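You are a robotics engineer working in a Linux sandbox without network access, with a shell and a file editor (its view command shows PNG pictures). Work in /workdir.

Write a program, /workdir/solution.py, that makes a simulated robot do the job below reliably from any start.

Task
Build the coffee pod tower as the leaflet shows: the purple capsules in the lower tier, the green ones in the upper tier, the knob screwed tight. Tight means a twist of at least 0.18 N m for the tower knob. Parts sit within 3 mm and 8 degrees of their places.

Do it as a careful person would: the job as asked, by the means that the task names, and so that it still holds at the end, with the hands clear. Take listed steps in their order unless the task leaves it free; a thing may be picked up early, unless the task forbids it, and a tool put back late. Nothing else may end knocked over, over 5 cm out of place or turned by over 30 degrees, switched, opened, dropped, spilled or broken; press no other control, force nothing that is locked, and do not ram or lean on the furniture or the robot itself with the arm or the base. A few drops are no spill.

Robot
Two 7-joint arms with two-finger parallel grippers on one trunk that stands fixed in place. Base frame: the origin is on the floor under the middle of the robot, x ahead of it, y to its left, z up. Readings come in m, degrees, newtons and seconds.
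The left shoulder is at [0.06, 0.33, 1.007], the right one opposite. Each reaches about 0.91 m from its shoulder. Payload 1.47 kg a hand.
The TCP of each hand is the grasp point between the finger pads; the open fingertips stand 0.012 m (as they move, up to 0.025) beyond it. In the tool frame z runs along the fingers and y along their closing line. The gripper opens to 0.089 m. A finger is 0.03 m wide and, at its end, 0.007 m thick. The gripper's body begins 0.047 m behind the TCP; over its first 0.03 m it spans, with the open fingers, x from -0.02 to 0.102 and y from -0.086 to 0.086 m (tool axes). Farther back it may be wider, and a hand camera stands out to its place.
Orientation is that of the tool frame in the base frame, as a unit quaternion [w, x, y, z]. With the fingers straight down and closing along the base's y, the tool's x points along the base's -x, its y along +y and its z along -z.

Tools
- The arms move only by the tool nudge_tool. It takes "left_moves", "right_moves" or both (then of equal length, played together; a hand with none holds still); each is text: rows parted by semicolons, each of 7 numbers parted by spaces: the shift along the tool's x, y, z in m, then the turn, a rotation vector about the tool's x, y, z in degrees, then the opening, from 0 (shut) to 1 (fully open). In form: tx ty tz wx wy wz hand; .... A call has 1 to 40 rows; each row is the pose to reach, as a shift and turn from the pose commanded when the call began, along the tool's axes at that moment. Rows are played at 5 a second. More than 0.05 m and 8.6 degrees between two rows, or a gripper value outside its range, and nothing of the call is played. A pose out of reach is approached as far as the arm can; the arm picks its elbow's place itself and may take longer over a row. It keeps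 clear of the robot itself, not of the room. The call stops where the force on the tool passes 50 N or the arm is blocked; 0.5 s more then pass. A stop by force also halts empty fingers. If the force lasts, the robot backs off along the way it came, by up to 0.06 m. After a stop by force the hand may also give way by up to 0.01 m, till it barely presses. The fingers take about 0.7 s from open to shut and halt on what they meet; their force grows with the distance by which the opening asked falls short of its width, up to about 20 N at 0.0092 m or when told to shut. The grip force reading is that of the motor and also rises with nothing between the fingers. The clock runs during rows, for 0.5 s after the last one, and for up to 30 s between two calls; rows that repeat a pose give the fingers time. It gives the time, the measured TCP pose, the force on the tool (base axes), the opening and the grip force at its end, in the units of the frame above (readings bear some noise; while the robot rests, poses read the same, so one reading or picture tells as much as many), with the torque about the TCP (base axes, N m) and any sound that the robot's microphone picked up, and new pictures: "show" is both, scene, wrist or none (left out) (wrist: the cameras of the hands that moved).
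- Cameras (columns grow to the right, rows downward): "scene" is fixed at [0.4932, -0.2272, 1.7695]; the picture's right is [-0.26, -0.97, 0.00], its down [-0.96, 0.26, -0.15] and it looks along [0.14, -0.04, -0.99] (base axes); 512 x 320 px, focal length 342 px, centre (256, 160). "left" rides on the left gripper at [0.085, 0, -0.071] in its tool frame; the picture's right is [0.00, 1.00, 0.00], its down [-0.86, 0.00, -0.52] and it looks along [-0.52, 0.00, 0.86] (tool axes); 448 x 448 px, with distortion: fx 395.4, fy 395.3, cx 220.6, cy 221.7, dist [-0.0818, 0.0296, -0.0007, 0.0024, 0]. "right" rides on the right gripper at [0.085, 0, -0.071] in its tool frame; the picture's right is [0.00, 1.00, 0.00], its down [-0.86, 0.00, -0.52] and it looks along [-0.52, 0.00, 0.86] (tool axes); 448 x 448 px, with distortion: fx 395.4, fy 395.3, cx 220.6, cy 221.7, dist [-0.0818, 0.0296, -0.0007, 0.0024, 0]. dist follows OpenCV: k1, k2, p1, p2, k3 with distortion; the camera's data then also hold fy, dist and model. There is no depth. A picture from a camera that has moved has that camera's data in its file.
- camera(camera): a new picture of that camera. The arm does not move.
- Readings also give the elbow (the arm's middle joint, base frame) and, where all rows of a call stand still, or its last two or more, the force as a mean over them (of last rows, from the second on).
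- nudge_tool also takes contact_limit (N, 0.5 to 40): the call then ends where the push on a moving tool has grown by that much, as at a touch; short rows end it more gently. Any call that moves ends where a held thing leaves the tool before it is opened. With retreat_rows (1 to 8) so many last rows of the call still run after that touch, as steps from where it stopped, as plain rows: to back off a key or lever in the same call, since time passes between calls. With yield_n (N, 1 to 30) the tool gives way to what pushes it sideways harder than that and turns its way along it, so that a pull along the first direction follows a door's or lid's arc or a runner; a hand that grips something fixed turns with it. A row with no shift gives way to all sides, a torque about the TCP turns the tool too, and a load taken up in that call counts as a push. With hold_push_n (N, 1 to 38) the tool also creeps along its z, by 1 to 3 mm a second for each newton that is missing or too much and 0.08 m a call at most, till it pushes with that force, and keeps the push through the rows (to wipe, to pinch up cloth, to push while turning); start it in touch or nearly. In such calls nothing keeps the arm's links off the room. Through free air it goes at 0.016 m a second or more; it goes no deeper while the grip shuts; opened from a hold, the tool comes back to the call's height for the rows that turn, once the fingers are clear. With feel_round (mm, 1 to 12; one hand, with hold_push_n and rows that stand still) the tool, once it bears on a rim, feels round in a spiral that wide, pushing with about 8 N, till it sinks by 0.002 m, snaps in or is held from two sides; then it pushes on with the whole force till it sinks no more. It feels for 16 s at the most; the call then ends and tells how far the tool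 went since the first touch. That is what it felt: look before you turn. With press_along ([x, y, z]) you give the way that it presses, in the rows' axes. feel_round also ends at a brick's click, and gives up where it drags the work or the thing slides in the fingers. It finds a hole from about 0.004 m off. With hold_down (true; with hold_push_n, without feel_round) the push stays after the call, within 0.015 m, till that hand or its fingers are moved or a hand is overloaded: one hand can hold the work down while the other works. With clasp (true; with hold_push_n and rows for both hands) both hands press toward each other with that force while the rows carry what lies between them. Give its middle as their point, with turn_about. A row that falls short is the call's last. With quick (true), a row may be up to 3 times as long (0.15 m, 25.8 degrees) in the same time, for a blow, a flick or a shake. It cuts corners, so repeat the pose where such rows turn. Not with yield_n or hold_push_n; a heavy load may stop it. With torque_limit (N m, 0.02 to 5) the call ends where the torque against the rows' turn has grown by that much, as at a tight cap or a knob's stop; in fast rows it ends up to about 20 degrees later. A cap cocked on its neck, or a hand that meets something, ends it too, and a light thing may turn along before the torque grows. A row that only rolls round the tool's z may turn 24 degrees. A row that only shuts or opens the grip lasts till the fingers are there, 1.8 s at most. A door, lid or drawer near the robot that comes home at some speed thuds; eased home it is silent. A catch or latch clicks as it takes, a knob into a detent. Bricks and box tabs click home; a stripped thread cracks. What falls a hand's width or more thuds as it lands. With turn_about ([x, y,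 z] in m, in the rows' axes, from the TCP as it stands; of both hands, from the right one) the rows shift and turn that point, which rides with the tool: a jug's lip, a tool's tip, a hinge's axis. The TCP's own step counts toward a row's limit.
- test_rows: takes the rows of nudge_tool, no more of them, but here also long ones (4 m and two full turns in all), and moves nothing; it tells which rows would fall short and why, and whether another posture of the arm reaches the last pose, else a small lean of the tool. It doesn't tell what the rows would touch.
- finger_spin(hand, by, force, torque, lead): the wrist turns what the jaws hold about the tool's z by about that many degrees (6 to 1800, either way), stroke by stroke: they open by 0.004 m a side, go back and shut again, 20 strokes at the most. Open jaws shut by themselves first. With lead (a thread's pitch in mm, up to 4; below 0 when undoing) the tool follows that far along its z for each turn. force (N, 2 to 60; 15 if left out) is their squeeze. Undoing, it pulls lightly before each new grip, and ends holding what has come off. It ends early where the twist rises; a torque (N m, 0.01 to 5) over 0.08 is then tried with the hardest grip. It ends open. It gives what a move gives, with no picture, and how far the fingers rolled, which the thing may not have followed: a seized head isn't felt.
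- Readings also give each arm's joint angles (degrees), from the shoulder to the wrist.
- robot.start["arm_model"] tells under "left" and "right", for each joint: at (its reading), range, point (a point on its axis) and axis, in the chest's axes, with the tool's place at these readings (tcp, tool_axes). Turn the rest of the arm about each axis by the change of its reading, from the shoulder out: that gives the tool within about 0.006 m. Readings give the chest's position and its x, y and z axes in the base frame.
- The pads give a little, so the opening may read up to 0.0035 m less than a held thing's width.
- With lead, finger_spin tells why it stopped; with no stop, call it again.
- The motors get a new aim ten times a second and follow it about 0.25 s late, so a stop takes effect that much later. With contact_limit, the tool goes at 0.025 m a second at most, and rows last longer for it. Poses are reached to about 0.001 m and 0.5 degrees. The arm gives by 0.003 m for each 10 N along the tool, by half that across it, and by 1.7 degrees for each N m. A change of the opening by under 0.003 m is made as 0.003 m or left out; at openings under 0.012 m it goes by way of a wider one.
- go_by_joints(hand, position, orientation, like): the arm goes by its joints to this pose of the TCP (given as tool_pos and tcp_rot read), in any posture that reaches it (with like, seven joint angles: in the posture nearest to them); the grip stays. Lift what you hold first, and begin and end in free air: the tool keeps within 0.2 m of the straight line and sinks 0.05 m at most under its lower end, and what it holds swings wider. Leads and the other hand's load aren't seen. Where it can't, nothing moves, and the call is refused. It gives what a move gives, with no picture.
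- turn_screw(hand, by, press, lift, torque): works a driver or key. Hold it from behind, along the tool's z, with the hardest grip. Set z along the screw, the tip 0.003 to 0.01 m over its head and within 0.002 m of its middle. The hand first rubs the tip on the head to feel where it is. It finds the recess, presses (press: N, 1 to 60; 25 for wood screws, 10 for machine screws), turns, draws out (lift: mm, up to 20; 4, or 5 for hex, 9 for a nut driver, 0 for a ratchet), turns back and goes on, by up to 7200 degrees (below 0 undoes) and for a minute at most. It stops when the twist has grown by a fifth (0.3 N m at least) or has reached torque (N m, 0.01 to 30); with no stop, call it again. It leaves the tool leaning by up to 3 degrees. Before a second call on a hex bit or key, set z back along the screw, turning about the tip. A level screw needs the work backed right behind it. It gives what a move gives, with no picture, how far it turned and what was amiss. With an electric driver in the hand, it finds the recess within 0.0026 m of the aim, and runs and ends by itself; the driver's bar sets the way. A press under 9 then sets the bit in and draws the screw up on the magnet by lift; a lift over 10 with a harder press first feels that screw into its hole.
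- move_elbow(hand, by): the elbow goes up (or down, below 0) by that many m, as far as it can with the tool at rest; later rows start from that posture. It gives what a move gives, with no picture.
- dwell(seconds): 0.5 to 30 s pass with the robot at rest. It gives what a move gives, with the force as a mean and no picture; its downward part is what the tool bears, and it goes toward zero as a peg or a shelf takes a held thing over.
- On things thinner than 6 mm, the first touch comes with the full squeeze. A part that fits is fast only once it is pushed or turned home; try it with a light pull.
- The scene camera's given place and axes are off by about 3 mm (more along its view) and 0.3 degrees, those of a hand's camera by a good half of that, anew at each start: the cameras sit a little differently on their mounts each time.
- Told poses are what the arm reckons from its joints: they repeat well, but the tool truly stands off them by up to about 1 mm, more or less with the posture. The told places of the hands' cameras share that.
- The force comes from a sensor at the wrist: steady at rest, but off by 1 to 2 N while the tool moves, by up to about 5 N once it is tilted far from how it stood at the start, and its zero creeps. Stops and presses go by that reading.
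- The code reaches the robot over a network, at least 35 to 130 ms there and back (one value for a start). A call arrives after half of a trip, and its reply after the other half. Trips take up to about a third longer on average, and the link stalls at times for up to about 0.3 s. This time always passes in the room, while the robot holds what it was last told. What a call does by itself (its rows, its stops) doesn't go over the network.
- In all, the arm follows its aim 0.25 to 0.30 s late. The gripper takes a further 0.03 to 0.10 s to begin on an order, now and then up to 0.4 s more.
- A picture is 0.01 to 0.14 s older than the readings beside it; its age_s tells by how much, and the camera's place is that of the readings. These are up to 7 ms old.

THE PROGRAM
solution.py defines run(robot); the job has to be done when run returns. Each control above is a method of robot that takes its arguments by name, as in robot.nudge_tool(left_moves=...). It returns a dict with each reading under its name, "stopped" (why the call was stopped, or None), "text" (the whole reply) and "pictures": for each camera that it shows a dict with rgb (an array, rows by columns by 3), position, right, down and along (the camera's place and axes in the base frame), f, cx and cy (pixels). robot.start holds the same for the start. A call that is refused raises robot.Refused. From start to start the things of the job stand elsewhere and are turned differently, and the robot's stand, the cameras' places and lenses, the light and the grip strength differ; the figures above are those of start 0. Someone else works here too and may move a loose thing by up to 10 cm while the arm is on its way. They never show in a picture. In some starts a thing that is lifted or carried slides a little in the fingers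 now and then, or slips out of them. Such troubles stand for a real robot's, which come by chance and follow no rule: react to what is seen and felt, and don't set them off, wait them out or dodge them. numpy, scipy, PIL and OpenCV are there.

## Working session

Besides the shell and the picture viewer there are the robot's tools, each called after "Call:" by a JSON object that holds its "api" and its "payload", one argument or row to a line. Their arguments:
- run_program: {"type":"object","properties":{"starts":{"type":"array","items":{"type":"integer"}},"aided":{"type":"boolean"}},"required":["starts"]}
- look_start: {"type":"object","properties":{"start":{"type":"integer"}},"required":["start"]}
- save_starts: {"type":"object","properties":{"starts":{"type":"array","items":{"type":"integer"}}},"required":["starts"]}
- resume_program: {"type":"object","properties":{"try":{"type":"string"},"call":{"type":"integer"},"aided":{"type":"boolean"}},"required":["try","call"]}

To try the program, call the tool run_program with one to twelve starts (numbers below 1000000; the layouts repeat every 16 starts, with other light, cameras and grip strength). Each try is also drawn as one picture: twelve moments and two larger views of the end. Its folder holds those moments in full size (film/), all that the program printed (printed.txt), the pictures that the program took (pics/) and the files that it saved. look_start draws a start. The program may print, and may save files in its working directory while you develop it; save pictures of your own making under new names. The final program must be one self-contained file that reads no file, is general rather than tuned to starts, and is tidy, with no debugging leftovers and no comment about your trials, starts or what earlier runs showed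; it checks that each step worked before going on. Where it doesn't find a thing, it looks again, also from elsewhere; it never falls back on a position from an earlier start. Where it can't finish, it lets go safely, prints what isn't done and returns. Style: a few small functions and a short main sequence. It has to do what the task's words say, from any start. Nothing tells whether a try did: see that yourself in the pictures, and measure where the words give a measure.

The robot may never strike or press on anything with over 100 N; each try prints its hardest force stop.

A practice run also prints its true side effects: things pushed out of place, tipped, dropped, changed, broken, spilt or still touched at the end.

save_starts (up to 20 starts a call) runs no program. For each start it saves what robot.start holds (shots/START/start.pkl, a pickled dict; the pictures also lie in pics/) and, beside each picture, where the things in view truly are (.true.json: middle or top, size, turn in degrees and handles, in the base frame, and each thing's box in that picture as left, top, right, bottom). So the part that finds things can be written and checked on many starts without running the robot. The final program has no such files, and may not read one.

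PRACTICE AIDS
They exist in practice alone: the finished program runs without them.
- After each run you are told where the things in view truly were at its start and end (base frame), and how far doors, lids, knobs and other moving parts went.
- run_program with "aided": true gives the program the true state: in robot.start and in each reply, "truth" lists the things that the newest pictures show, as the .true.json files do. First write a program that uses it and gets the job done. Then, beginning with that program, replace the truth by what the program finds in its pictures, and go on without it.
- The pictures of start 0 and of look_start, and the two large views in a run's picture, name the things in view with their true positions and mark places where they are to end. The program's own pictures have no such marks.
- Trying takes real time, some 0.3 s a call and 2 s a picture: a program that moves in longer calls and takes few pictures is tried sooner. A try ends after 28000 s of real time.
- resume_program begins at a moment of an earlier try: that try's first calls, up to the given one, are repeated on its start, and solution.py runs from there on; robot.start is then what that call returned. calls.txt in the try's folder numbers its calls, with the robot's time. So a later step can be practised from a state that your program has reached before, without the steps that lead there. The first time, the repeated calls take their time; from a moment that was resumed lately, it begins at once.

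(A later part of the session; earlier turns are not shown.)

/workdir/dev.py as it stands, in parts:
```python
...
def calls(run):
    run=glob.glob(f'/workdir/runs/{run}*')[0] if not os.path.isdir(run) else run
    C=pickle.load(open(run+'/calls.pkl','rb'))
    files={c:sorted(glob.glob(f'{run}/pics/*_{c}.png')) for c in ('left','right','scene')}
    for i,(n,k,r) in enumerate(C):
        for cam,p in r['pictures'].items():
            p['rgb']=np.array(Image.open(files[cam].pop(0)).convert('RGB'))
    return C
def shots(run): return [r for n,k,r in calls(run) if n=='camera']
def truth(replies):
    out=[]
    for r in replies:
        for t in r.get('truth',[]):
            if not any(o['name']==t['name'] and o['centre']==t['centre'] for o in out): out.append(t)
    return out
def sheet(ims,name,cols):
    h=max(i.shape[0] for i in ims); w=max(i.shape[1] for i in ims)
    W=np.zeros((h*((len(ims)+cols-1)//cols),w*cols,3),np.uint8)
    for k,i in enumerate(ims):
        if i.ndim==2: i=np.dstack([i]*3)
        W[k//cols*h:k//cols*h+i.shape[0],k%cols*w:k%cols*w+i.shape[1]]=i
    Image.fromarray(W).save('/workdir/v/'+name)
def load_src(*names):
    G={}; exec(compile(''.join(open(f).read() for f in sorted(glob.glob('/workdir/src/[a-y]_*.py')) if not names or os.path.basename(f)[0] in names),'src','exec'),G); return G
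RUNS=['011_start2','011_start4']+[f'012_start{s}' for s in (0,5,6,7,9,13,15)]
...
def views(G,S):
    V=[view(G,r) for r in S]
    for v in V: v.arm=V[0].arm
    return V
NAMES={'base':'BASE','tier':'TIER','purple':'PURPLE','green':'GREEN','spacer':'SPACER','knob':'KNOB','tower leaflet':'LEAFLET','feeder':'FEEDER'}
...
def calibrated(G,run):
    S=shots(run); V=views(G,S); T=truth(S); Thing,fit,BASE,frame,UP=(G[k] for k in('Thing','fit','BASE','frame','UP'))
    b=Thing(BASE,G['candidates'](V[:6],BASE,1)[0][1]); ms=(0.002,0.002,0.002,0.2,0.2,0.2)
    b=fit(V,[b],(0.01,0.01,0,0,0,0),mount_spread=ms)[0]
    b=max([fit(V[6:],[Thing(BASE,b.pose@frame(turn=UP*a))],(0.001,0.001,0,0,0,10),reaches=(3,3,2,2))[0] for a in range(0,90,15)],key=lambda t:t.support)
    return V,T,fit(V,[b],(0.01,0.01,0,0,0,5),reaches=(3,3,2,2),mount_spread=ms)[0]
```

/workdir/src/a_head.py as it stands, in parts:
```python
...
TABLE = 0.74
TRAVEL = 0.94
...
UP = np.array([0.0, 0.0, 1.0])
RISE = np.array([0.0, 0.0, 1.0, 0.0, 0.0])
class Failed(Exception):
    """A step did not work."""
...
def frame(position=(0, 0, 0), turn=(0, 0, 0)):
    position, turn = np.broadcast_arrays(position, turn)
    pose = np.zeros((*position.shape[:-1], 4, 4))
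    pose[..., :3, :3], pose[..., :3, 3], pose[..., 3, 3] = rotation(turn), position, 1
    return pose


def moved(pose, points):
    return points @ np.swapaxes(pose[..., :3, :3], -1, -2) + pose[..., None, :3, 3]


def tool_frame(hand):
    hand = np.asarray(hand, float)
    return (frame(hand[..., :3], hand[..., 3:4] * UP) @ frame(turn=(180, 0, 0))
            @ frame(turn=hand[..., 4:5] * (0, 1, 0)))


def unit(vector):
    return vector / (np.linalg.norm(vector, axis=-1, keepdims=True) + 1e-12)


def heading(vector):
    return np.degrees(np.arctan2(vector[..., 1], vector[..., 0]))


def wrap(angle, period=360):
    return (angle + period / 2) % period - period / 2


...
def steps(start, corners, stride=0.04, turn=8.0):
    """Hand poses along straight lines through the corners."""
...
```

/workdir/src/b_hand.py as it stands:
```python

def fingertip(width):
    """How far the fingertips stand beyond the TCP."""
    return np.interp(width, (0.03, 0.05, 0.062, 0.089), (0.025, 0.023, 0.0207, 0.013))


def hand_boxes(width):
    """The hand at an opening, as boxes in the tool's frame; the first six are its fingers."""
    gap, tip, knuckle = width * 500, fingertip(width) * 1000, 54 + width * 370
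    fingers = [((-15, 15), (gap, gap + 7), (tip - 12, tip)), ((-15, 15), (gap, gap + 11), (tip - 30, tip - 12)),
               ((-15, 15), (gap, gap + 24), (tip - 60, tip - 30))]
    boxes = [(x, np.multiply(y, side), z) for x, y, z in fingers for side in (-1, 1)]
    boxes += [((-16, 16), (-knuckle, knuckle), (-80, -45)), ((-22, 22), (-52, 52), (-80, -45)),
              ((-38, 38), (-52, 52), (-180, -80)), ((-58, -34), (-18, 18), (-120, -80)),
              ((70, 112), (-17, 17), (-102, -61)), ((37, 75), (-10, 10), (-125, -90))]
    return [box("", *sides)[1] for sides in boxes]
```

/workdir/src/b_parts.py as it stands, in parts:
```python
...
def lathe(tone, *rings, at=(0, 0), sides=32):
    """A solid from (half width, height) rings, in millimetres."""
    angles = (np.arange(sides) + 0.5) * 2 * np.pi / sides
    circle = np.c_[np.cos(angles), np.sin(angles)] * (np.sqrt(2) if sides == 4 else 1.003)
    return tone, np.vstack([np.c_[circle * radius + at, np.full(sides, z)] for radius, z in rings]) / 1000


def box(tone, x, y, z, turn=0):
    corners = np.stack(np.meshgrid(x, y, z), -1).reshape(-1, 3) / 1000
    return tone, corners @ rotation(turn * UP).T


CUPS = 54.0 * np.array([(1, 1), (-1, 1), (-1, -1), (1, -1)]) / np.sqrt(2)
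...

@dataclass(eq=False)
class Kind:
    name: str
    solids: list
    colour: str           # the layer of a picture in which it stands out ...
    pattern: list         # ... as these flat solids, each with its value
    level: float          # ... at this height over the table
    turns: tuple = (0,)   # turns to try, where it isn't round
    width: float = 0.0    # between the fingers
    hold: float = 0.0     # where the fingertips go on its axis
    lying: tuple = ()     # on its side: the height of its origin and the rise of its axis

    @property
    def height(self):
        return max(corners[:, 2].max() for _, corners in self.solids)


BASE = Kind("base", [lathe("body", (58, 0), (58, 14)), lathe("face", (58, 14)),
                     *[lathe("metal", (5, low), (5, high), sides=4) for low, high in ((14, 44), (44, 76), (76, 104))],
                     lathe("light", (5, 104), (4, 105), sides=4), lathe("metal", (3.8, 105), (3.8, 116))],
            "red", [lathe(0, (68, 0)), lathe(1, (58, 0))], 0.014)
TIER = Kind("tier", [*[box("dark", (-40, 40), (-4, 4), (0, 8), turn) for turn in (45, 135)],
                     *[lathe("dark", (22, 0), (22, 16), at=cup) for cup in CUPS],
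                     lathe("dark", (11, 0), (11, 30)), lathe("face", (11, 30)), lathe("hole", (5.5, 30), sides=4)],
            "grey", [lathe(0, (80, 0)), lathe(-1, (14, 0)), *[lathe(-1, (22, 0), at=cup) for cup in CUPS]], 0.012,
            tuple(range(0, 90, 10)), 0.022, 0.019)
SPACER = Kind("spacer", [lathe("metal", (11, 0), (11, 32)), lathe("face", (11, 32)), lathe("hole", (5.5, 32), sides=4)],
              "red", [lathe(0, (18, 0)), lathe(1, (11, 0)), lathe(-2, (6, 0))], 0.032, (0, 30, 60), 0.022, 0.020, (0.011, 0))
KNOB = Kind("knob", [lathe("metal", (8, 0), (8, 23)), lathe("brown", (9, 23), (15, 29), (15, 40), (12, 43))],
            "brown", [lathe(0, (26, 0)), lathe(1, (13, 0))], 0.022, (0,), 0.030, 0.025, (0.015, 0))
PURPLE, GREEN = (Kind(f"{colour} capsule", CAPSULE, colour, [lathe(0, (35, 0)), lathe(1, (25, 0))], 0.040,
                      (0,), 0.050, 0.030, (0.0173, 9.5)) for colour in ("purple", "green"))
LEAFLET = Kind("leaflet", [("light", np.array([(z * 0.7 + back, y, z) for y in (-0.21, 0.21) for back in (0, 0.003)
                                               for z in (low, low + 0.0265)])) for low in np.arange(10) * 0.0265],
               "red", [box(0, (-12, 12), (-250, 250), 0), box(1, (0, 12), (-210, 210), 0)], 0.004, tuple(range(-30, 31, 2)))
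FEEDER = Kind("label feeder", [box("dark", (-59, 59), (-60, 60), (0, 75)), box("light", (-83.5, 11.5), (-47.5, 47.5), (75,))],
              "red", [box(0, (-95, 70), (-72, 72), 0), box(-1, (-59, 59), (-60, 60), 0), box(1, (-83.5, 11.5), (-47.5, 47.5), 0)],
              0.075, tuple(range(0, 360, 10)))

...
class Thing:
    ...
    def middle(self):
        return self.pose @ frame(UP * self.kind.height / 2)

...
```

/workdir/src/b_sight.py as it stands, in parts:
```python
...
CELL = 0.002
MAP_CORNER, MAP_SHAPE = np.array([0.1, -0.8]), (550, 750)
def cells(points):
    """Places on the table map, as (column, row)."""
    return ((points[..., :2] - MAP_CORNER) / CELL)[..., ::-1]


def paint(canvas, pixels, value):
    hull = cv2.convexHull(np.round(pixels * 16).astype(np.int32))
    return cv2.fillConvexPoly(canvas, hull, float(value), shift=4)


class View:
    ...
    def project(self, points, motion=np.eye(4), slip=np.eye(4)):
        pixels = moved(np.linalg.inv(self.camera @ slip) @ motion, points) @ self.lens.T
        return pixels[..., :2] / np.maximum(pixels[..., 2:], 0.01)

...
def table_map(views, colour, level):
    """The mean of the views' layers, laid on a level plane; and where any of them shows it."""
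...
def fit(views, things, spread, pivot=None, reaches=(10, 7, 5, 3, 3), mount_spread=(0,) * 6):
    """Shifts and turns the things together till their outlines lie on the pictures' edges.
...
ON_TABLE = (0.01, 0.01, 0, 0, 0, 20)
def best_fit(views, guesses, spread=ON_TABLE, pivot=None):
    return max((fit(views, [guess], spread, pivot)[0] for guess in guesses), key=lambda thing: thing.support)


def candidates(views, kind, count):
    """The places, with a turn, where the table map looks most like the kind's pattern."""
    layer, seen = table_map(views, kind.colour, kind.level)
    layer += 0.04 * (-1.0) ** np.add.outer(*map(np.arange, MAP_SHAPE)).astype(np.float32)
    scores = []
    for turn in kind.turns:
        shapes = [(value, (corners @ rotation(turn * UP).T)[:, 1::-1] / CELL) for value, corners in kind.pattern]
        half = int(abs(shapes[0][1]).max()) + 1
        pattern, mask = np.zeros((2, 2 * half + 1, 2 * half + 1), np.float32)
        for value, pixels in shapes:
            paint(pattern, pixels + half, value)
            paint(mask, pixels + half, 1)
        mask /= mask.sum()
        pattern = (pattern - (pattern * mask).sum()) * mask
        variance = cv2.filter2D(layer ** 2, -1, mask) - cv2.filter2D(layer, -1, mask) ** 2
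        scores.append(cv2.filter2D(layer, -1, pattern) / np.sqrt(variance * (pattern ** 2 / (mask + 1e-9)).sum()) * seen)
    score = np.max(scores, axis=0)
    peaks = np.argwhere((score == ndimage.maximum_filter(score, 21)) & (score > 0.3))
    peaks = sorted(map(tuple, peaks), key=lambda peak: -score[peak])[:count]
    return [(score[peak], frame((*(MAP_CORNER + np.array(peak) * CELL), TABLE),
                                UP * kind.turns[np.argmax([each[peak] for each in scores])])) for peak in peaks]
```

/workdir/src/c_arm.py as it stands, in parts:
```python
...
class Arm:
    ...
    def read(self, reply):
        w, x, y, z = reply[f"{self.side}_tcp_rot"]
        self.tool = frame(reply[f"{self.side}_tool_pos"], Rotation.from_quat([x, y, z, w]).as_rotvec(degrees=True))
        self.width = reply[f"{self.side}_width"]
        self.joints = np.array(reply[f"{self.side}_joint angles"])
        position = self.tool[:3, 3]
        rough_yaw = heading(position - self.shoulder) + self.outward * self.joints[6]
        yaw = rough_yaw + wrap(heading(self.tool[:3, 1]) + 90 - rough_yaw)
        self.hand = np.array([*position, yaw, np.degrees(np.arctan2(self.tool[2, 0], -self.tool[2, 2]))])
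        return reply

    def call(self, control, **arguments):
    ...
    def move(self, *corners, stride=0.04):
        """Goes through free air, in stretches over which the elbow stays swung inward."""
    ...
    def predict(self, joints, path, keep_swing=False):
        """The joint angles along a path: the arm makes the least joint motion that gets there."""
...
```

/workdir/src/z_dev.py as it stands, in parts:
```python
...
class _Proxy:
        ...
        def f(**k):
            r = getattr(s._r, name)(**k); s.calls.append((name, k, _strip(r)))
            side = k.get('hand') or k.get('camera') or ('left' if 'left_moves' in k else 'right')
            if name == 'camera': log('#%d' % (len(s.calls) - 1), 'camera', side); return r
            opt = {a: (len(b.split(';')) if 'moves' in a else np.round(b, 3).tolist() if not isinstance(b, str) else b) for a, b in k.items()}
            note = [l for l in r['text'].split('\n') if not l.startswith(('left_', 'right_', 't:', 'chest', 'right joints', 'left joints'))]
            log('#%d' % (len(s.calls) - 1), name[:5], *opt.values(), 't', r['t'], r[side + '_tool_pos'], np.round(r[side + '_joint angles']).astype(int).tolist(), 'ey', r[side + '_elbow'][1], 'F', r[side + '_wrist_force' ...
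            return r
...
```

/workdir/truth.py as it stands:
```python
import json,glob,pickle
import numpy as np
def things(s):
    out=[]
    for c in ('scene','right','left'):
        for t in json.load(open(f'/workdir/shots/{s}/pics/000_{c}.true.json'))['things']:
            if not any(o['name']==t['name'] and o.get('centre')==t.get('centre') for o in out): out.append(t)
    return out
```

```bash
cd /workdir && python3 - <<'E'
import re
s=open('src/b_parts.py').read()
old=s[s.index('BASE = Kind('):s.index('TIER = Kind(')]
new='''BASE = Kind("base", [lathe("body", (58, 0), (58, 13.5)), lathe("face", (58, 13.5)),
                     *[lathe("metal", (5, low), (5, high), sides=4) for low, high in ((13.5, 44), (44, 76), (76, 104))],
                     lathe("light", (5, 104), (3.3, 106.3), sides=4),
                     lathe("metal", (4.1, 106.3), (4.1, 115.3), (3.2, 117.5)), lathe("light", (3.2, 117.5))],
            "red", [lathe(0, (68, 0)), lathe(1, (58, 0))], 0.014)
'''
s=s.replace(old,new)
s=s.replace("tuple(range(0, 90, 10)), 0.022, 0.019)","tuple(range(0, 90, 10)), 0.022, 0.027)").replace("(0, 30, 60), 0.022, 0.020,","(0, 30, 60), 0.022, 0.032,").replace("(0,), 0.030, 0.025,","(0,), 0.030, 0.035,").replace("(0,), 0.050, 0.030,","(0,), 0.050, 0.041,")
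s=s.replace("# where the fingertips go on its axis","# where on its axis they hold it")
open('src/b_parts.py','w').write(s)

s=open('src/a_head.py').read()
s=s.replace('''def unit(vector):''','''def hand_pose(tool, near_yaw):
    yaw = near_yaw + wrap(heading(tool[..., :3, 1]) + 90 - near_yaw)
    lean = np.degrees(np.arctan2(tool[..., 2, 0], -tool[..., 2, 2]))
    return np.concatenate([tool[..., :3, 3], np.stack([yaw, lean], -1)], -1)


def unit(vector):''')
open('src/a_head.py','w').write(s)
s=open('src/c_arm.py').read()
old=s[s.index("        position = self.tool[:3, 3]\n"):s.index("        return reply\n")]
s=s.replace(old,"        self.hand = hand_pose(self.tool, heading(self.tool[:3, 3] - self.shoulder) + self.outward * self.joints[6])\n")
open('src/c_arm.py','w').write(s)
E
cat > src/d_scene.py <<'E'


# ---------------------------------------------------------------- what stands where

def heights(things):
    """The table map of how high the things reach."""
    field = np.full(MAP_SHAPE, TABLE, np.float32)
    for _, corners in sorted((solid for thing in things for solid in thing.solids), key=lambda s: s[1][:, 2].max()):
        paint(field, cells(corners), corners[:, 2].max())
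    return field


def grown(field, margin):
    return cv2.dilate(field, cv2.getStructuringElement(cv2.MORPH_ELLIPSE, (2 * round(margin / CELL) + 1,) * 2))


def look_up(field, points):
    column, row = np.moveaxis(np.round(cells(points)).astype(int), -1, 0)
    return field[row.clip(0, MAP_SHAPE[0] - 1), column.clip(0, MAP_SHAPE[1] - 1)]


def resting_poses(kind, place):
    """The ways in which a thing of this kind may rest at a place."""
    poses = [place]
    if kind.lying:
        level, rise = kind.lying
        on_side = frame((-0.7 * kind.height, 0, level), (0, 90 - rise, 0))
        poses += [place @ frame(turn=turn * UP) @ on_side for turn in range(0, 360, 30)]
    return [Thing(kind, pose) for pose in poses]


def find(views, kind, count, known):
    """The things of a kind that the views bear out best, away from those that are known."""
    taken = grown(heights(known), 0.008) > TABLE + 0.001
    found = []
    for likeness, place in candidates(views, kind, ~taken)[:count + 3]:
        thing = fit(views, [Thing(kind, place)], ON_TABLE)[0]
        if kind is KNOB or thing.support < 0.45:
            thing = best_fit(views, resting_poses(kind, place))
        found.append((likeness + thing.support, thing))
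    return [thing for score, thing in sorted(found, key=lambda each: -each[0])[:count]]


def find_wall(views):
    """The y at which the table's top ends on the right."""
    (blue, seen), (brown, _) = table_map(views, "blue", 0), table_map(views, "brown", 0)
    rows = slice(round((0.45 - MAP_CORNER[0]) / CELL), round((0.8 - MAP_CORNER[0]) / CELL))
    profile = np.median((blue - brown)[rows], axis=0)[:MAP_SHAPE[1] // 3]
    return MAP_CORNER[1] + CELL * ndimage.gaussian_filter1d(profile, 3, order=1).argmax()
E
python3 - <<'E'
s=open('/workdir/src/b_sight.py').read()
s=s.replace('def candidates(views, kind, count):','def candidates(views, kind, allowed=True):')
s=s.replace("score = np.max(scores, axis=0)\n","score = np.max(scores, axis=0) * allowed\n")
s=s.replace("key=lambda peak: -score[peak])[:count]","key=lambda peak: -score[peak])")
open('/workdir/src/b_sight.py','w').write(s)
s=open('/workdir/dev.py').read()
s=s.replace("G['candidates'](V[:6],BASE,1)","G['candidates'](V[:6],BASE)")
open('/workdir/dev.py','w').write(s)
E
cat > t.py <<'E'
from dev import *
import time,sys
from truth import things
G=load_src(); globals().update({k:G[k] for k in G if not k.startswith('_') and k not in('View',)})
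for run in RUNS[int(sys.argv[1])::2]:
    V,T,b=calibrated(G,run); V=V[:6]; known=[b]; t0=time.time()
    out=f'{run} wall {find_wall(V):.3f} mount {V[0].arm.mount[:3,3]*1000}'
    for name,n in (('tower leaflet',1),('feeder',1),('tier',2),('purple',4),('green',4),('knob',1),('spacer',1)):
        k=G[NAMES[name]]; F=find(V,k,n,known); known+=F
        tr=[t for t in T if name in t['name'] and 'centre' in t]
        out+=f'\n   {name}: '+' '.join('%.1fmm/%.2f/t%d'%(min([np.linalg.norm(f.middle[:2,3]-t['centre'][:2]) for t in tr]+[9])*1000,f.support,f.tilt) for f in F)+' %.1fs'%(time.time()-t0)
    print(out,flush=True)
E
(OMP_NUM_THREADS=1 python3 t.py 0 > v/o0.txt 2>&1 & OMP_NUM_THREADS=1 python3 t.py 1 > v/o1.txt 2>&1; wait); cat v/o0.txt v/o1.txt
```

```text
011_start2 wall -0.524 mount [ 0.5958  0.6385 -1.5868]
   tower leaflet: 94.5mm/0.69/t0 1.9s
   feeder: 0.5mm/0.55/t0 3.9s
   tier: 0.9mm/0.61/t0 0.3mm/0.54/t0 4.6s
   purple: 1.1mm/0.74/t0 0.7mm/0.65/t0 0.3mm/0.56/t0 1.9mm/0.46/t0 4.8s
   green: 0.6mm/0.65/t0 1.1mm/0.59/t0 0.7mm/0.50/t0 0.3mm/0.49/t0 5.2s
   knob: 1.9mm/0.50/t89 6.0s
   spacer: 0.4mm/0.79/t0 6.7s
012_start0 wall -0.572 mount [ 1.0773 -2.4421 -1.375 ]
   tower leaflet: 93.2mm/0.88/t0 2.0s
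   feeder: 1.6mm/0.64/t0 4.0s
   tier: 0.3mm/0.69/t0 0.3mm/0.58/t0 4.7s
   purple: 0.6mm/0.66/t0 0.8mm/0.64/t0 0.8mm/0.62/t0 0.6mm/0.60/t0 4.9s
   green: 0.5mm/0.72/t0 0.5mm/0.69/t0 1.5mm/0.64/t0 0.3mm/0.59/t0 5.7s
   knob: 0.4mm/0.51/t89 6.5s
   spacer: 0.4mm/0.72/t0 7.4s
012_start6 wall -0.474 mount [ 0.2633 -0.4541 -0.2636]
   tower leaflet: 94.0mm/0.84/t0 1.8s
   feeder: 50.3mm/0.39/t0 3.9s
   tier: 0.7mm/0.66/t0 1.1mm/0.61/t0 4.7s
   purple: 0.5mm/0.60/t0 0.4mm/0.58/t0 0.4mm/0.49/t0 1.2mm/0.46/t0 4.9s
   green: 0.5mm/0.69/t0 0.6mm/0.61/t0 0.2mm/0.57/t0 1.6mm/0.54/t0 5.7s
   knob: 1.2mm/0.56/t89 6.5s
   spacer: 0.7mm/0.78/t0 7.3s
012_start9 wall -0.472 mount [-0.2921 -1.0468 -3.2049]
   tower leaflet: 92.3mm/0.79/t0 1.8s
   feeder: 1.4mm/0.65/t0 3.7s
   tier: 0.7mm/0.61/t0 1.3mm/0.51/t0 4.4s
   purple: 0.7mm/0.68/t0 1.5mm/0.51/t0 1.1mm/0.53/t0 0.8mm/0.50/t0 4.6s
   green: 0.8mm/0.62/t0 0.7mm/0.51/t0 1.3mm/0.50/t0 0.9mm/0.52/t0 5.4s
   knob: 1.3mm/0.58/t89 6.3s
   spacer: 1.4mm/0.85/t0 7.2s
012_start15 wall -0.472 mount [ 0.3621  0.4985 -1.183 ]
   tower leaflet: 92.6mm/0.82/t0 2.0s
   feeder: 49.6mm/0.36/t0 4.0s
   tier: 2.2mm/0.64/t0 1.0mm/0.57/t0 4.8s
   purple: 2.3mm/0.65/t0 1.2mm/0.60/t0 2.3mm/0.59/t0 2.3mm/0.57/t0 5.0s
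   green: 1.6mm/0.58/t0 1.6mm/0.46/t0 2.0mm/0.47/t0 3.8mm/0.35/t80 6.1s
   knob: 0.9mm/0.53/t89 6.9s
   spacer: 1.8mm/0.80/t0 7.6s
011_start4 wall -0.474 mount [ 0.4946  2.3015 -1.0903]
   tower leaflet: 93.2mm/0.73/t0 2.0s
   feeder: 50.7mm/0.37/t0 3.9s
   tier: 1.4mm/0.58/t0 1.9mm/0.55/t0 4.6s
   purple: 2.0mm/0.65/t0 1.3mm/0.53/t0 1.9mm/0.51/t0 2.2mm/0.49/t0 5.1s
   green: 2.2mm/0.72/t0 2.0mm/0.68/t0 1.8mm/0.52/t0 0.8mm/0.43/t0 6.1s
   knob: 1.3mm/0.64/t89 6.9s
   spacer: 175.1mm/0.65/t89 7.8s
012_start5 wall -0.474 mount [ 0.8776 -0.4644 -0.0399]
   tower leaflet: 95.0mm/0.73/t0 1.9s
   feeder: 854.7mm/0.12/t0 3.8s
   tier: 0.9mm/0.56/t0 0.8mm/0.54/t0 4.6s
   purple: 1.3mm/0.68/t0 1.5mm/0.55/t0 2.8mm/0.52/t80 3.0mm/0.39/t80 5.9s
   green: 0.8mm/0.69/t0 0.7mm/0.63/t0 6.1mm/0.46/t80 2.1mm/0.47/t0 6.4s
   knob: 1.1mm/0.70/t89 7.2s
   spacer: 270.3mm/0.60/t89 7.8s
012_start7 wall -0.574 mount [-0.7583 -0.3719 -2.8308]
   tower leaflet: 94.2mm/0.65/t0 1.8s
   feeder: 1.5mm/0.59/t0 3.8s
   tier: 1.3mm/0.60/t0 1.0mm/0.49/t0 4.6s
   purple: 1.1mm/0.47/t0 0.5mm/0.48/t0 1.2mm/0.47/t0 14.8mm/0.40/t80 5.6s
   green: 1.5mm/0.65/t0 1.3mm/0.56/t0 1.9mm/0.56/t0 5.5mm/0.39/t80 6.1s
   knob: 1.9mm/0.72/t89 6.9s
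   spacer: 0.8mm/0.78/t0 7.6s
012_start13 wall -0.472 mount [-0.2997 -0.1992 -2.7755]
   tower leaflet: 94.6mm/0.67/t0 1.7s
   feeder: 0.5mm/0.72/t0 3.5s
   tier: 0.5mm/0.62/t0 0.9mm/0.54/t0 4.4s
   purple: 1.0mm/0.65/t0 0.3mm/0.50/t0 0.6mm/0.46/t0 0.6mm/0.45/t0 4.9s
   green: 0.9mm/0.71/t0 1.1mm/0.73/t0 0.4mm/0.61/t0 1.5mm/0.53/t0 6.0s
   knob: 1.8mm/0.61/t89 6.8s
   spacer: 0.6mm/0.62/t0 7.4s
```

```bash
cd /workdir && cat > t.py <<'E'
from dev import *
G=load_src(); globals().update({k:G[k] for k in G if not k.startswith('_') and k not in('View',)})
ims=[]
for run in ('011_start4','012_start5'):
    V,T,b=calibrated(G,run); V=V[:6]
    sp=[t for t in T if 'spacer' in t['name']][0]; print(sp['centre'])
    for col,lv in (('red',0.032),('blue',0.032)):
        m,_=table_map(V,col,lv); m=np.dstack([np.clip(128+m*200 if col=='red' else m*330,0,255).astype(np.uint8)]*3).copy()
        cv2.circle(m,tuple(cells(np.array(sp['centre'])).astype(int)),14,(255,0,0),1)
        ims.append(m[90:450,90:540][::-1,::-1])
    ims.append(cv2.resize(np.vstack([np.hstack([v.rgb for v in V[:3]]),np.hstack([v.rgb for v in V[3:]])]).clip(0,255).astype(np.uint8),(540,360),interpolation=cv2.INTER_AREA))
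sheet(ims,'a.png',3)
E
python3 t.py
```

```text
[0.453, -0.388, 0.756]
[0.319, -0.244, 0.756]
```

View /workdir/v/a.png

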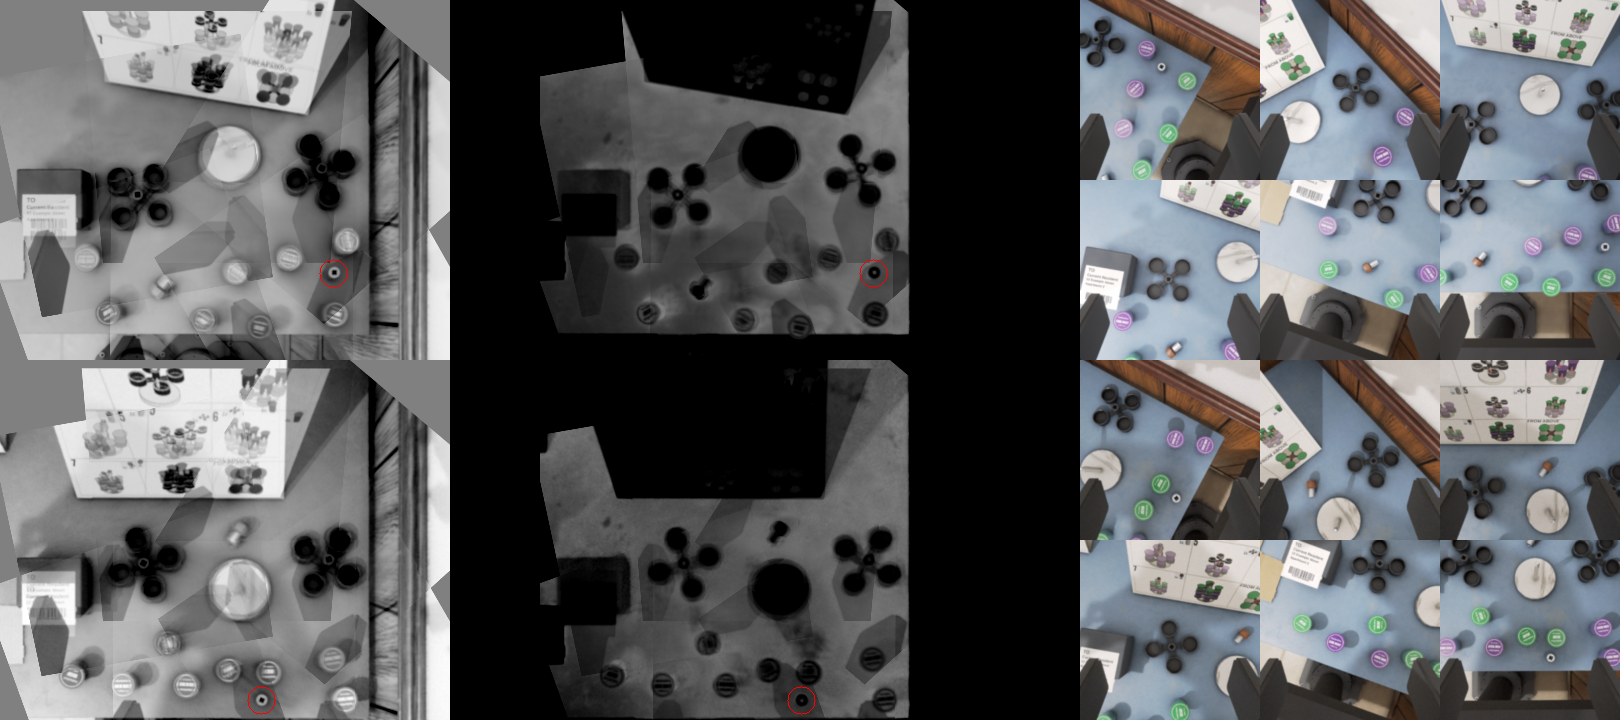

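```bash
cd /workdir && cat > t.py <<'E'
from dev import *
G=load_src(); globals().update({k:G[k] for k in G if not k.startswith('_') and k not in('View',)})
S=shots('012_start5'); V=views(G,S)
ims=[(v.rgb*(0.5+0.5*v.free[...,None])+np.array([80,0,0])*(1-v.free[...,None])).clip(0,255).astype(np.uint8) for v in V[:2]]
print(V[0].gap,[np.round(V[0].project(moved(V[0].tool,c))).astype(int).tolist() for c in hand_boxes(0.0888)[:1]])
sheet(ims,'a.png',2)
E
python3 t.py
```

```text
0.0444 [[[231, -196], [230, -168], [285, -170], [281, -143], [238, -206], [237, -177], [292, -180], [288, -153]]]
```

View /workdir/v/a.png

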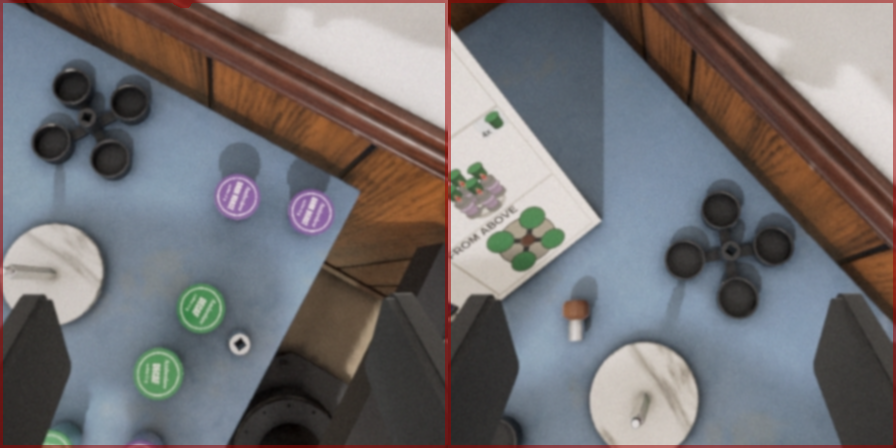

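```bash
cd /workdir && python3 - <<'E'
s=open('dev.py').read()
s=s.replace("def shots(run): return [r for n,k,r in calls(run) if n=='camera']","""def shots(run):
    out=[]; last={}
    for i,(n,k,r) in enumerate(calls(run)):
        last={**last,**r,'call':i}
        if n=='camera': out.append(last)
    return out""")
open('dev.py','w').write(s)
s=open('src/b_parts.py').read()
s=s.replace('''"red", [lathe(0, (18, 0)), lathe(1, (11, 0)), lathe(-2, (6, 0))], 0.032,''','''"blue", [lathe(0, (24, 0)), lathe(-1, (12, 0))], 0.022,''')
s=s.replace('''"red", [box(0, (-95, 70), (-72, 72), 0), box(-1, (-59, 59), (-60, 60), 0), box(1, (-83.5, 11.5), (-47.5, 47.5), 0)],''','''"red", [box(0, (-90, 66), (-66, 66), 0), box(-1, (-59, 59), (-60, 60), 0), box(1, (-83.5, 11.5), (-47.5, 47.5), 0)],''')
open('src/b_parts.py','w').write(s)
E
cat > t.py <<'E'
from dev import *
import time,sys
from truth import things
G=load_src(); globals().update({k:G[k] for k in G if not k.startswith('_') and k not in('View',)})
for run in RUNS[int(sys.argv[1])::2]:
    V,T,b=calibrated(G,run); V=V[:6]; known=[b]; t0=time.time()
    out=f'{run} wall {find_wall(V):.3f} mount {V[0].arm.mount[:3,3]*1000} base {b.support:.2f}'
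    for name,n in (('tower leaflet',1),('feeder',1),('tier',2),('purple',4),('green',4),('knob',1),('spacer',1)):
        k=G[NAMES[name]]; F=find(V,k,n,known); known+=F
        tr=[t for t in T if name in t['name'] and 'centre' in t]
        out+=f' | {name[:3]} '+' '.join('%.0f/%.2f%s'%(min([np.linalg.norm(f.middle[:2,3]-t['centre'][:2]) for t in tr]+[9])*1000,f.support,'L' if f.tilt>45 else '') for f in F)
    print(out,flush=True)
E
(OMP_NUM_THREADS=1 python3 t.py 0 > v/o0.txt 2>&1 & OMP_NUM_THREADS=1 python3 t.py 1 > v/o1.txt 2>&1; wait); cat v/o0.txt v/o1.txt
```

```text
011_start2 wall -0.524 mount [ 0.5999  0.6665 -1.5814] base 0.75 | tow 95/0.70 | fee 1/0.67 | tie 1/0.67 0/0.57 | pur 1/0.74 1/0.65 0/0.57 2/0.48 | gre 0/0.67 1/0.65 1/0.59 0/0.56 | kno 2/0.71L | spa 0/0.83
012_start0 wall -0.572 mount [ 1.0773 -2.4421 -1.375 ] base 0.74 | tow 93/0.88 | fee 2/0.68 | tie 0/0.69 0/0.58 | pur 1/0.76 1/0.69 1/0.68 1/0.60 | gre 0/0.75 1/0.72 0/0.68 1/0.64 | kno 0/0.61L | spa 0/0.73
012_start6 wall -0.474 mount [ 0.2572 -0.4334 -0.2494] base 0.76 | tow 94/0.84 | fee 50/0.41 | tie 1/0.66 1/0.60 | pur 0/0.66 0/0.61 0/0.61 1/0.58 | gre 0/0.70 0/0.66 1/0.60 2/0.57 | kno 1/0.68L | spa 1/0.79
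012_start9 wall -0.472 mount [-0.2819 -1.048  -3.2183] base 0.75 | tow 92/0.79 | fee 1/0.64 | tie 1/0.62 1/0.55 | pur 1/0.70 1/0.56 1/0.55 2/0.50 | gre 1/0.66 1/0.66 1/0.64 1/0.56 | kno 1/0.73L | spa 1/0.83
012_start15 wall -0.472 mount [ 0.3675  0.4424 -1.2083] base 0.76 | tow 93/0.77 | fee 1/0.65 | tie 2/0.64 1/0.59 | pur 2/0.66 2/0.65 1/0.62 2/0.59 | gre 2/0.64 2/0.58 2/0.57 1/0.50 | kno 1/0.67L | spa 2/0.81
011_start4 wall -0.474 mount [ 0.4938  2.2996 -1.105 ] base 0.76 | tow 93/0.73 | fee 2/0.74 | tie 1/0.60 2/0.60 | pur 2/0.65 1/0.54 2/0.54 2/0.51 | gre 2/0.74 2/0.72 2/0.69 1/0.55 | kno 1/0.65L | spa 2/0.80
012_start5 wall -0.474 mount [ 0.8737 -0.4582 -0.0406] base 0.75 | tow 95/0.76 | fee 0/0.64 | tie 1/0.62 1/0.57 | pur 1/0.67 1/0.54 2/0.51 3/0.49 | gre 1/0.69 1/0.65 1/0.50 2/0.50 | kno 1/0.70L | spa 1/0.74
012_start7 wall -0.574 mount [-0.7493 -0.361  -2.83  ] base 0.74 | tow 94/0.68 | fee 2/0.63 | tie 1/0.62 1/0.52 | pur 0/0.55 1/0.52 2/0.47 1/0.46 | gre 2/0.65 1/0.56 2/0.56 1/0.47 | kno 2/0.72L | spa 1/0.76
012_start13 wall -0.472 mount [-0.2859 -0.1968 -2.7998] base 0.74 | tow 95/0.67 | fee 1/0.75 | tie 0/0.63 1/0.59 | pur 1/0.66 1/0.61 0/0.61 1/0.57 | gre 1/0.76 1/0.71 2/0.67 0/0.63 | kno 2/0.61L | spa 1/0.86
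```

```bash
cd /workdir && python3 - <<'E'
s=open('src/b_parts.py').read()
old=s[s.index('FEEDER = Kind('):s.index('@dataclass(eq=False)\nclass Thing')]
new='''FEEDER = Kind("label feeder", [box("dark", (-23, 95), (-60, 60), (0, 75)), box("light", (-47, 47), (-47, 47), (75,))],
              "red", [box(0, (-54, 102), (-66, 66), 0), box(-1, (-23, 95), (-60, 60), 0), box(1, (-47, 47), (-47, 47), 0)],
              0.075, tuple(range(0, 360, 10)))


'''
s=s.replace(old,new)
open('src/b_parts.py','w').write(s)
s=open('src/b_hand.py').read()
s+='''

def hand_points(width):
    """Points all over the hand's surface."""
    points = []
    for corners in hand_boxes(width):
        low, high = corners.min(axis=0), corners.max(axis=0)
        grid = np.stack(np.meshgrid(*map(np.linspace, low, high, ((high - low) / 0.009).astype(int) + 2)), -1)
        points.append(grid[((grid == low) | (grid == high)).any(axis=-1)])
    return np.vstack(points)
'''
open('src/b_hand.py','w').write(s)
E
cat > src/d_scene.py <<'E'


# ---------------------------------------------------------------- what stands where

def heights(things):
    """The table map of how high the things reach."""
    field = np.full(MAP_SHAPE, TABLE, np.float32)
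    for _, corners in sorted((solid for thing in things for solid in thing.solids), key=lambda s: s[1][:, 2].max()):
        paint(field, cells(corners), corners[:, 2].max())
    return field


def grown(field, margin):
    return cv2.dilate(field, cv2.getStructuringElement(cv2.MORPH_ELLIPSE, (2 * round(margin / CELL) + 1,) * 2))


def look_up(field, points):
    column, row = np.moveaxis(np.round(cells(points)).astype(int), -1, 0)
    return field[row.clip(0, MAP_SHAPE[0] - 1), column.clip(0, MAP_SHAPE[1] - 1)]


def settle(views, kind, place):
    """The thing that the views show near a place: standing if it may be, else on its side."""
    thing = best_fit(views, [Thing(kind, place @ frame(turn=turn * UP)) for turn in kind.guesses])
    if kind.lying and (kind is KNOB or thing.support < 0.45):
        level, rise = kind.lying
        on_side = frame((-0.7 * kind.height, 0, level), (0, 90 - rise, 0))
        lying = best_fit(views, [Thing(kind, place @ frame(turn=turn * UP) @ on_side) for turn in range(0, 360, 30)])
        return lying if lying.support > thing.support + 0.1 else thing
    return thing


def find(views, kind, count, known):
    """The things of a kind that the views bear out best, away from those that are known."""
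    allowed = grown(heights(known), 0.008) < TABLE + 0.001
    found = [(likeness, settle(views, kind, place)) for likeness, place in candidates(views, kind, allowed)[:count + 3]]
    found.sort(key=lambda each: -each[0] - each[1].support)
    return [thing for likeness, thing in found[:count] if likeness > 0.45 and thing.support > 0.3]


def find_wall(views):
    """The y at which the table's top ends on the right."""
    layer = table_map(views, "blue", 0)[0] - table_map(views, "brown", 0)[0]
    near, far = np.round((np.array([0.45, 0.8]) - MAP_CORNER[0]) / CELL).astype(int)
    profile = np.median(layer[near:far, :MAP_SHAPE[1] // 3], axis=0)
    return MAP_CORNER[1] + CELL * ndimage.gaussian_filter1d(profile, 3, order=1).argmax() + 0.01


class Scene:
    """What the robot knows of the table."""

    def __init__(self):
        self.wall = -0.45
        self.fixtures, self.loose, self.tower = [], [], []
        self.area = np.zeros(MAP_SHAPE, np.uint8)

    def heights(self, without=None):
        field = heights([thing for thing in self.fixtures + self.loose + self.tower if thing is not without])
        field[:, :round((self.wall - MAP_CORNER[1]) / CELL)] = 2.0
        return field

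    def take_stock(self, views):
        self.wall, self.fixtures, self.loose = find_wall(views), [], []
        for kind in (LEAFLET, FEEDER):
            self.fixtures += find(views, kind, 1, self.tower + self.fixtures)
        for kind in (TIER, PURPLE, GREEN, KNOB, SPACER):
            wanted = sum(step[0] is kind for step in LEAFLET_STEPS) - sum(part.kind is kind for part in self.tower)
            if wanted:
                self.loose += find(views, kind, wanted, self.tower + self.fixtures + self.loose)
        if not self.area.any():
            paint(self.area, cells(np.array([thing.pose[:3, 3] for thing in self.tower + self.loose])), 1)

    def free_spots(self, part, arms):
        """A few roomy places between the parts, easy for these arms to reach."""
        room = ndimage.distance_transform_edt(self.heights(part) < TABLE + 0.001) * CELL
        places = MAP_CORNER + np.stack(np.indices(MAP_SHAPE), -1) * CELL
        merit = np.minimum(room, ndimage.distance_transform_edt(self.area) * CELL + 0.05) * self.area
        for arm in arms:
            merit *= abs(np.linalg.norm(places - arm.shoulder[:2], axis=-1) - 0.52) < 0.14
        spots = []
        while len(spots) < 4 and merit.max() > part.kind.radius + 0.008:
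            spots.append(places[np.unravel_index(merit.argmax(), MAP_SHAPE)])
            merit *= np.linalg.norm(places - spots[-1], axis=-1) > 0.04
        return np.c_[np.reshape(spots, (-1, 2)), np.full(len(spots), TABLE)]
E
cat > src/e_plan.py <<'E'


# ---------------------------------------------------------------- choosing how to hold things

YAWS = frame(turn=np.arange(0, 360, 10)[:, None] * UP)
CLEARANCE = 0.014


def above(hand, z=TRAVEL):
    return hand + RISE * (z - hand[..., 2:3])


def route(arm, scene, goal):
    """The corners of a way to above the goal; the hand turns only where it has room to."""
    def roomy(hand):
        away = hand[..., :2] - arm.shoulder[:2]
        place = arm.shoulder[:2] + unit(away) * np.linalg.norm(away, axis=-1, keepdims=True).clip(0.40, 0.64)
        return np.concatenate([np.maximum(place, (0, scene.wall + 0.19)), hand[..., 2:4], hand[..., 4:].clip(-15, 15)], -1)

    start = above(arm.hand, max(arm.hand[2], TRAVEL))
    return [start, roomy(start), roomy(goal), goal]


def travel(arm, scene, goal):
    corners = route(arm, scene, goal)
    arm.move(*(corners[::3] if (abs(goal - arm.hand)[3:] < 12).all() else corners))


def rate(arm, scene, hands, part):
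    """How well each hand pose suits the arm and keeps clear of all but the part: 0 is not at all, 1 is fully."""
    field = scene.heights(part)
    points = moved(tool_frame(hands), hand_points(part.kind.width + CLEARANCE))
    merit = np.mean([(points[..., 2] > np.maximum(look_up(grown(field, margin), points) + margin / 2, 0)
                      - (margin / 2 - 0.001) * (look_up(grown(field, margin), points) < TABLE + 0.001)).all(axis=-1)
                     for margin in (0.002, 0.004, 0.008, 0.012, 0.02)], axis=0)
    hands, slack = hands[merit > 0], [merit[merit > 0]]
    if not len(hands):
        return merit
    joints = np.broadcast_to(arm.joints, (len(hands), 7))
    start = np.broadcast_to(arm.hand, hands.shape)
    joints = arm.predict(joints, steps(start, route(arm, scene, above(hands))[1:3], 0.1, 25), True)[-1]
    for goal in (above(hands), hands):
        start = hand_pose(arm.links(joints)[0], hands[:, 3])
        joints = arm.predict(joints, steps(start, [goal], 0.06, 15) + [goal] * 2, True)[-1]
        tool, links, _ = arm.links(joints)
        low, high = arm.model["range"].T
        slack += [2 - np.linalg.norm(tool[:, :3, 3] - goal[:, :3], axis=-1) / 0.002,
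                  (np.minimum(joints - low, high - joints).min(axis=-1) - 10) / 20,
                  (joints[:, 3] - 35) / 20, (155 - joints[:, 3]) / 10, (joints[:, 5] - 22) / 20,
                  (links[:, 3, 1] - scene.wall - 0.11) / 0.04, (links[:, 4, 1] - scene.wall - 0.10) / 0.04,
                  (links[:, 4, 2] - look_up(grown(field, 0.08), links[:, 4]) - 0.08) / 0.03]
    merit[merit > 0] = np.min(slack, axis=0).clip(0, 1)
    return merit


def hands_for(arm, tools):
    return hand_pose(tools, heading(tools[..., :3, 3] - arm.shoulder))


def grasps(arm, part, leans):
    """Hand poses that take the part across its axis."""
    axis = part.pose[:3, 2]
    yaws = heading(part.pose[:3, 0]) + np.arange(0, 360, 10) if part.tilt < 45 else heading(axis) + np.array([0, 180])
    tools = tool_frame([(*(part.pose[:3, 3] + axis * part.kind.hold), yaw, lean) for yaw in yaws for lean in leans])
    tools = tools @ frame(UP * (0.010 - fingertip(part.kind.width)))
    lowest = moved(tools, hand_boxes(part.kind.width)[0])[..., 2].min(axis=-1)
    return hands_for(arm, frame(UP * np.maximum(TABLE + 0.003 - lowest, 0)[:, None]) @ tools)


def rate_goals(arm, scene, part, holds, goals):
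    """For each way of holding the part and each goal pose: the hand's pose and its merit."""
    hands = hands_for(arm, goals @ np.linalg.inv(holds)[:, None])
    _, first, same = np.unique(np.round(hands.reshape(-1, 5) / (0.002, 0.002, 0.002, 5, 5) + 0.137), True, True, axis=0)
    merit = rate(arm, scene, hands.reshape(-1, 5)[first], part)[same].reshape(hands.shape[:2])
    return hands, merit * (abs(hands[..., 4]) < 62)


def choose_grasp(arm, scene, part, goals, leans):
    """The best hand pose for taking the part to one of the goals, or None."""
    hands = grasps(arm, part, leans)
    merit = rate(arm, scene, hands, part)
    hands, merit = hands[merit > 0], merit[merit > 0]
    if not len(hands) or not len(goals):
        return None
    ends, end_merit = rate_goals(arm, scene, part, np.linalg.inv(tool_frame(hands)) @ part.pose, goals)
    both = np.minimum(merit[:, None], end_merit)
    effort = abs(hands[:, 4:]) / 150 + abs(ends[..., 3] - hands[:, 3:4]) / 1500 + abs(hands[:, 3:4] - arm.hand[3]) / 1500
    best = np.where(both > 0, both + (merit[:, None] + end_merit) / 10 - effort, -9).max(axis=1)
    return hands[best.argmax()] if both.max() > 0 else None


def choose_goal(arm, scene, part, hold, goals):
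    """The index of the goal to which the held part is best brought."""
    (hands,), (merit,) = rate_goals(arm, scene, part, hold[None], goals)
    if merit.max() <= 0:
        raise Failed(f"the hand has no room to set the {part.kind.name} down")
    return np.where(merit > 0, merit - abs(hands[:, 3] - arm.hand[3]) / 1000, -9).argmax()
E
python3 - <<'E'
s=open('/workdir/src/b_parts.py').read()
s=s.replace('''    turns: tuple = (0,)   # turns to try, where it isn't round
''','''    turns: tuple = (0,)   # turns of the pattern to try
    guesses: tuple = (0,)  # further turns from which to fit the outline
''')
s=s.replace('''        return max(corners[:, 2].max() for _, corners in self.solids)
''','''        return max(corners[:, 2].max() for _, corners in self.solids)

    @property
    def radius(self):
        return max(np.hypot(*corners.T[:2]).max() for _, corners in self.solids)
''')
s=s.replace("tuple(range(0, 90, 10)), 0.022,","tuple(range(0, 90, 10)), (0,), 0.022,").replace("0.022, (0, 30, 60), 0.022,","0.022, (0,), (0, 30, 60), 0.022,").replace("(0,), 0.030, 0.035,","(0,), (0,), 0.030, 0.035,").replace("(0,), 0.050, 0.041,","(0,), (0,), 0.050, 0.041,").replace("0.075, tuple(range(0, 360, 10)))","0.075, tuple(range(0, 360, 10)), (0, 90, 180, 270))")
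s=s.replace('''

@dataclass(eq=False)
class Thing''','''
# Each part, which part of the tower it rests on, and where on that (mm).
LEAFLET_STEPS = [(TIER, 0, (0, 0, 13.5)), *[(PURPLE, 1, (*cup, 3)) for cup in CUPS], (SPACER, 1, (0, 0, 30)),
                 (TIER, 6, (0, 0, 32)), *[(GREEN, 7, (*cup, 3)) for cup in CUPS], (KNOB, 7, (0, 0, 40))]


@dataclass(eq=False)
class Thing''')
open('/workdir/src/b_parts.py','w').write(s)
E
grep -n "SPACER = " -A2 src/b_parts.py
```

```text
58:SPACER = Kind("spacer", [lathe("metal", (11, 0), (11, 32)), lathe("face", (11, 32)), lathe("hole", (5.5, 32), sides=4)],
59-              "blue", [lathe(0, (24, 0)), lathe(-1, (12, 0))], 0.022, (0,), (0, 30, 60), 0.022, 0.032, (0.011, 0))
60-KNOB = Kind("knob", [lathe("metal", (8, 0), (8, 23)), lathe("brown", (9, 23), (15, 29), (15, 40), (12, 43))],
```

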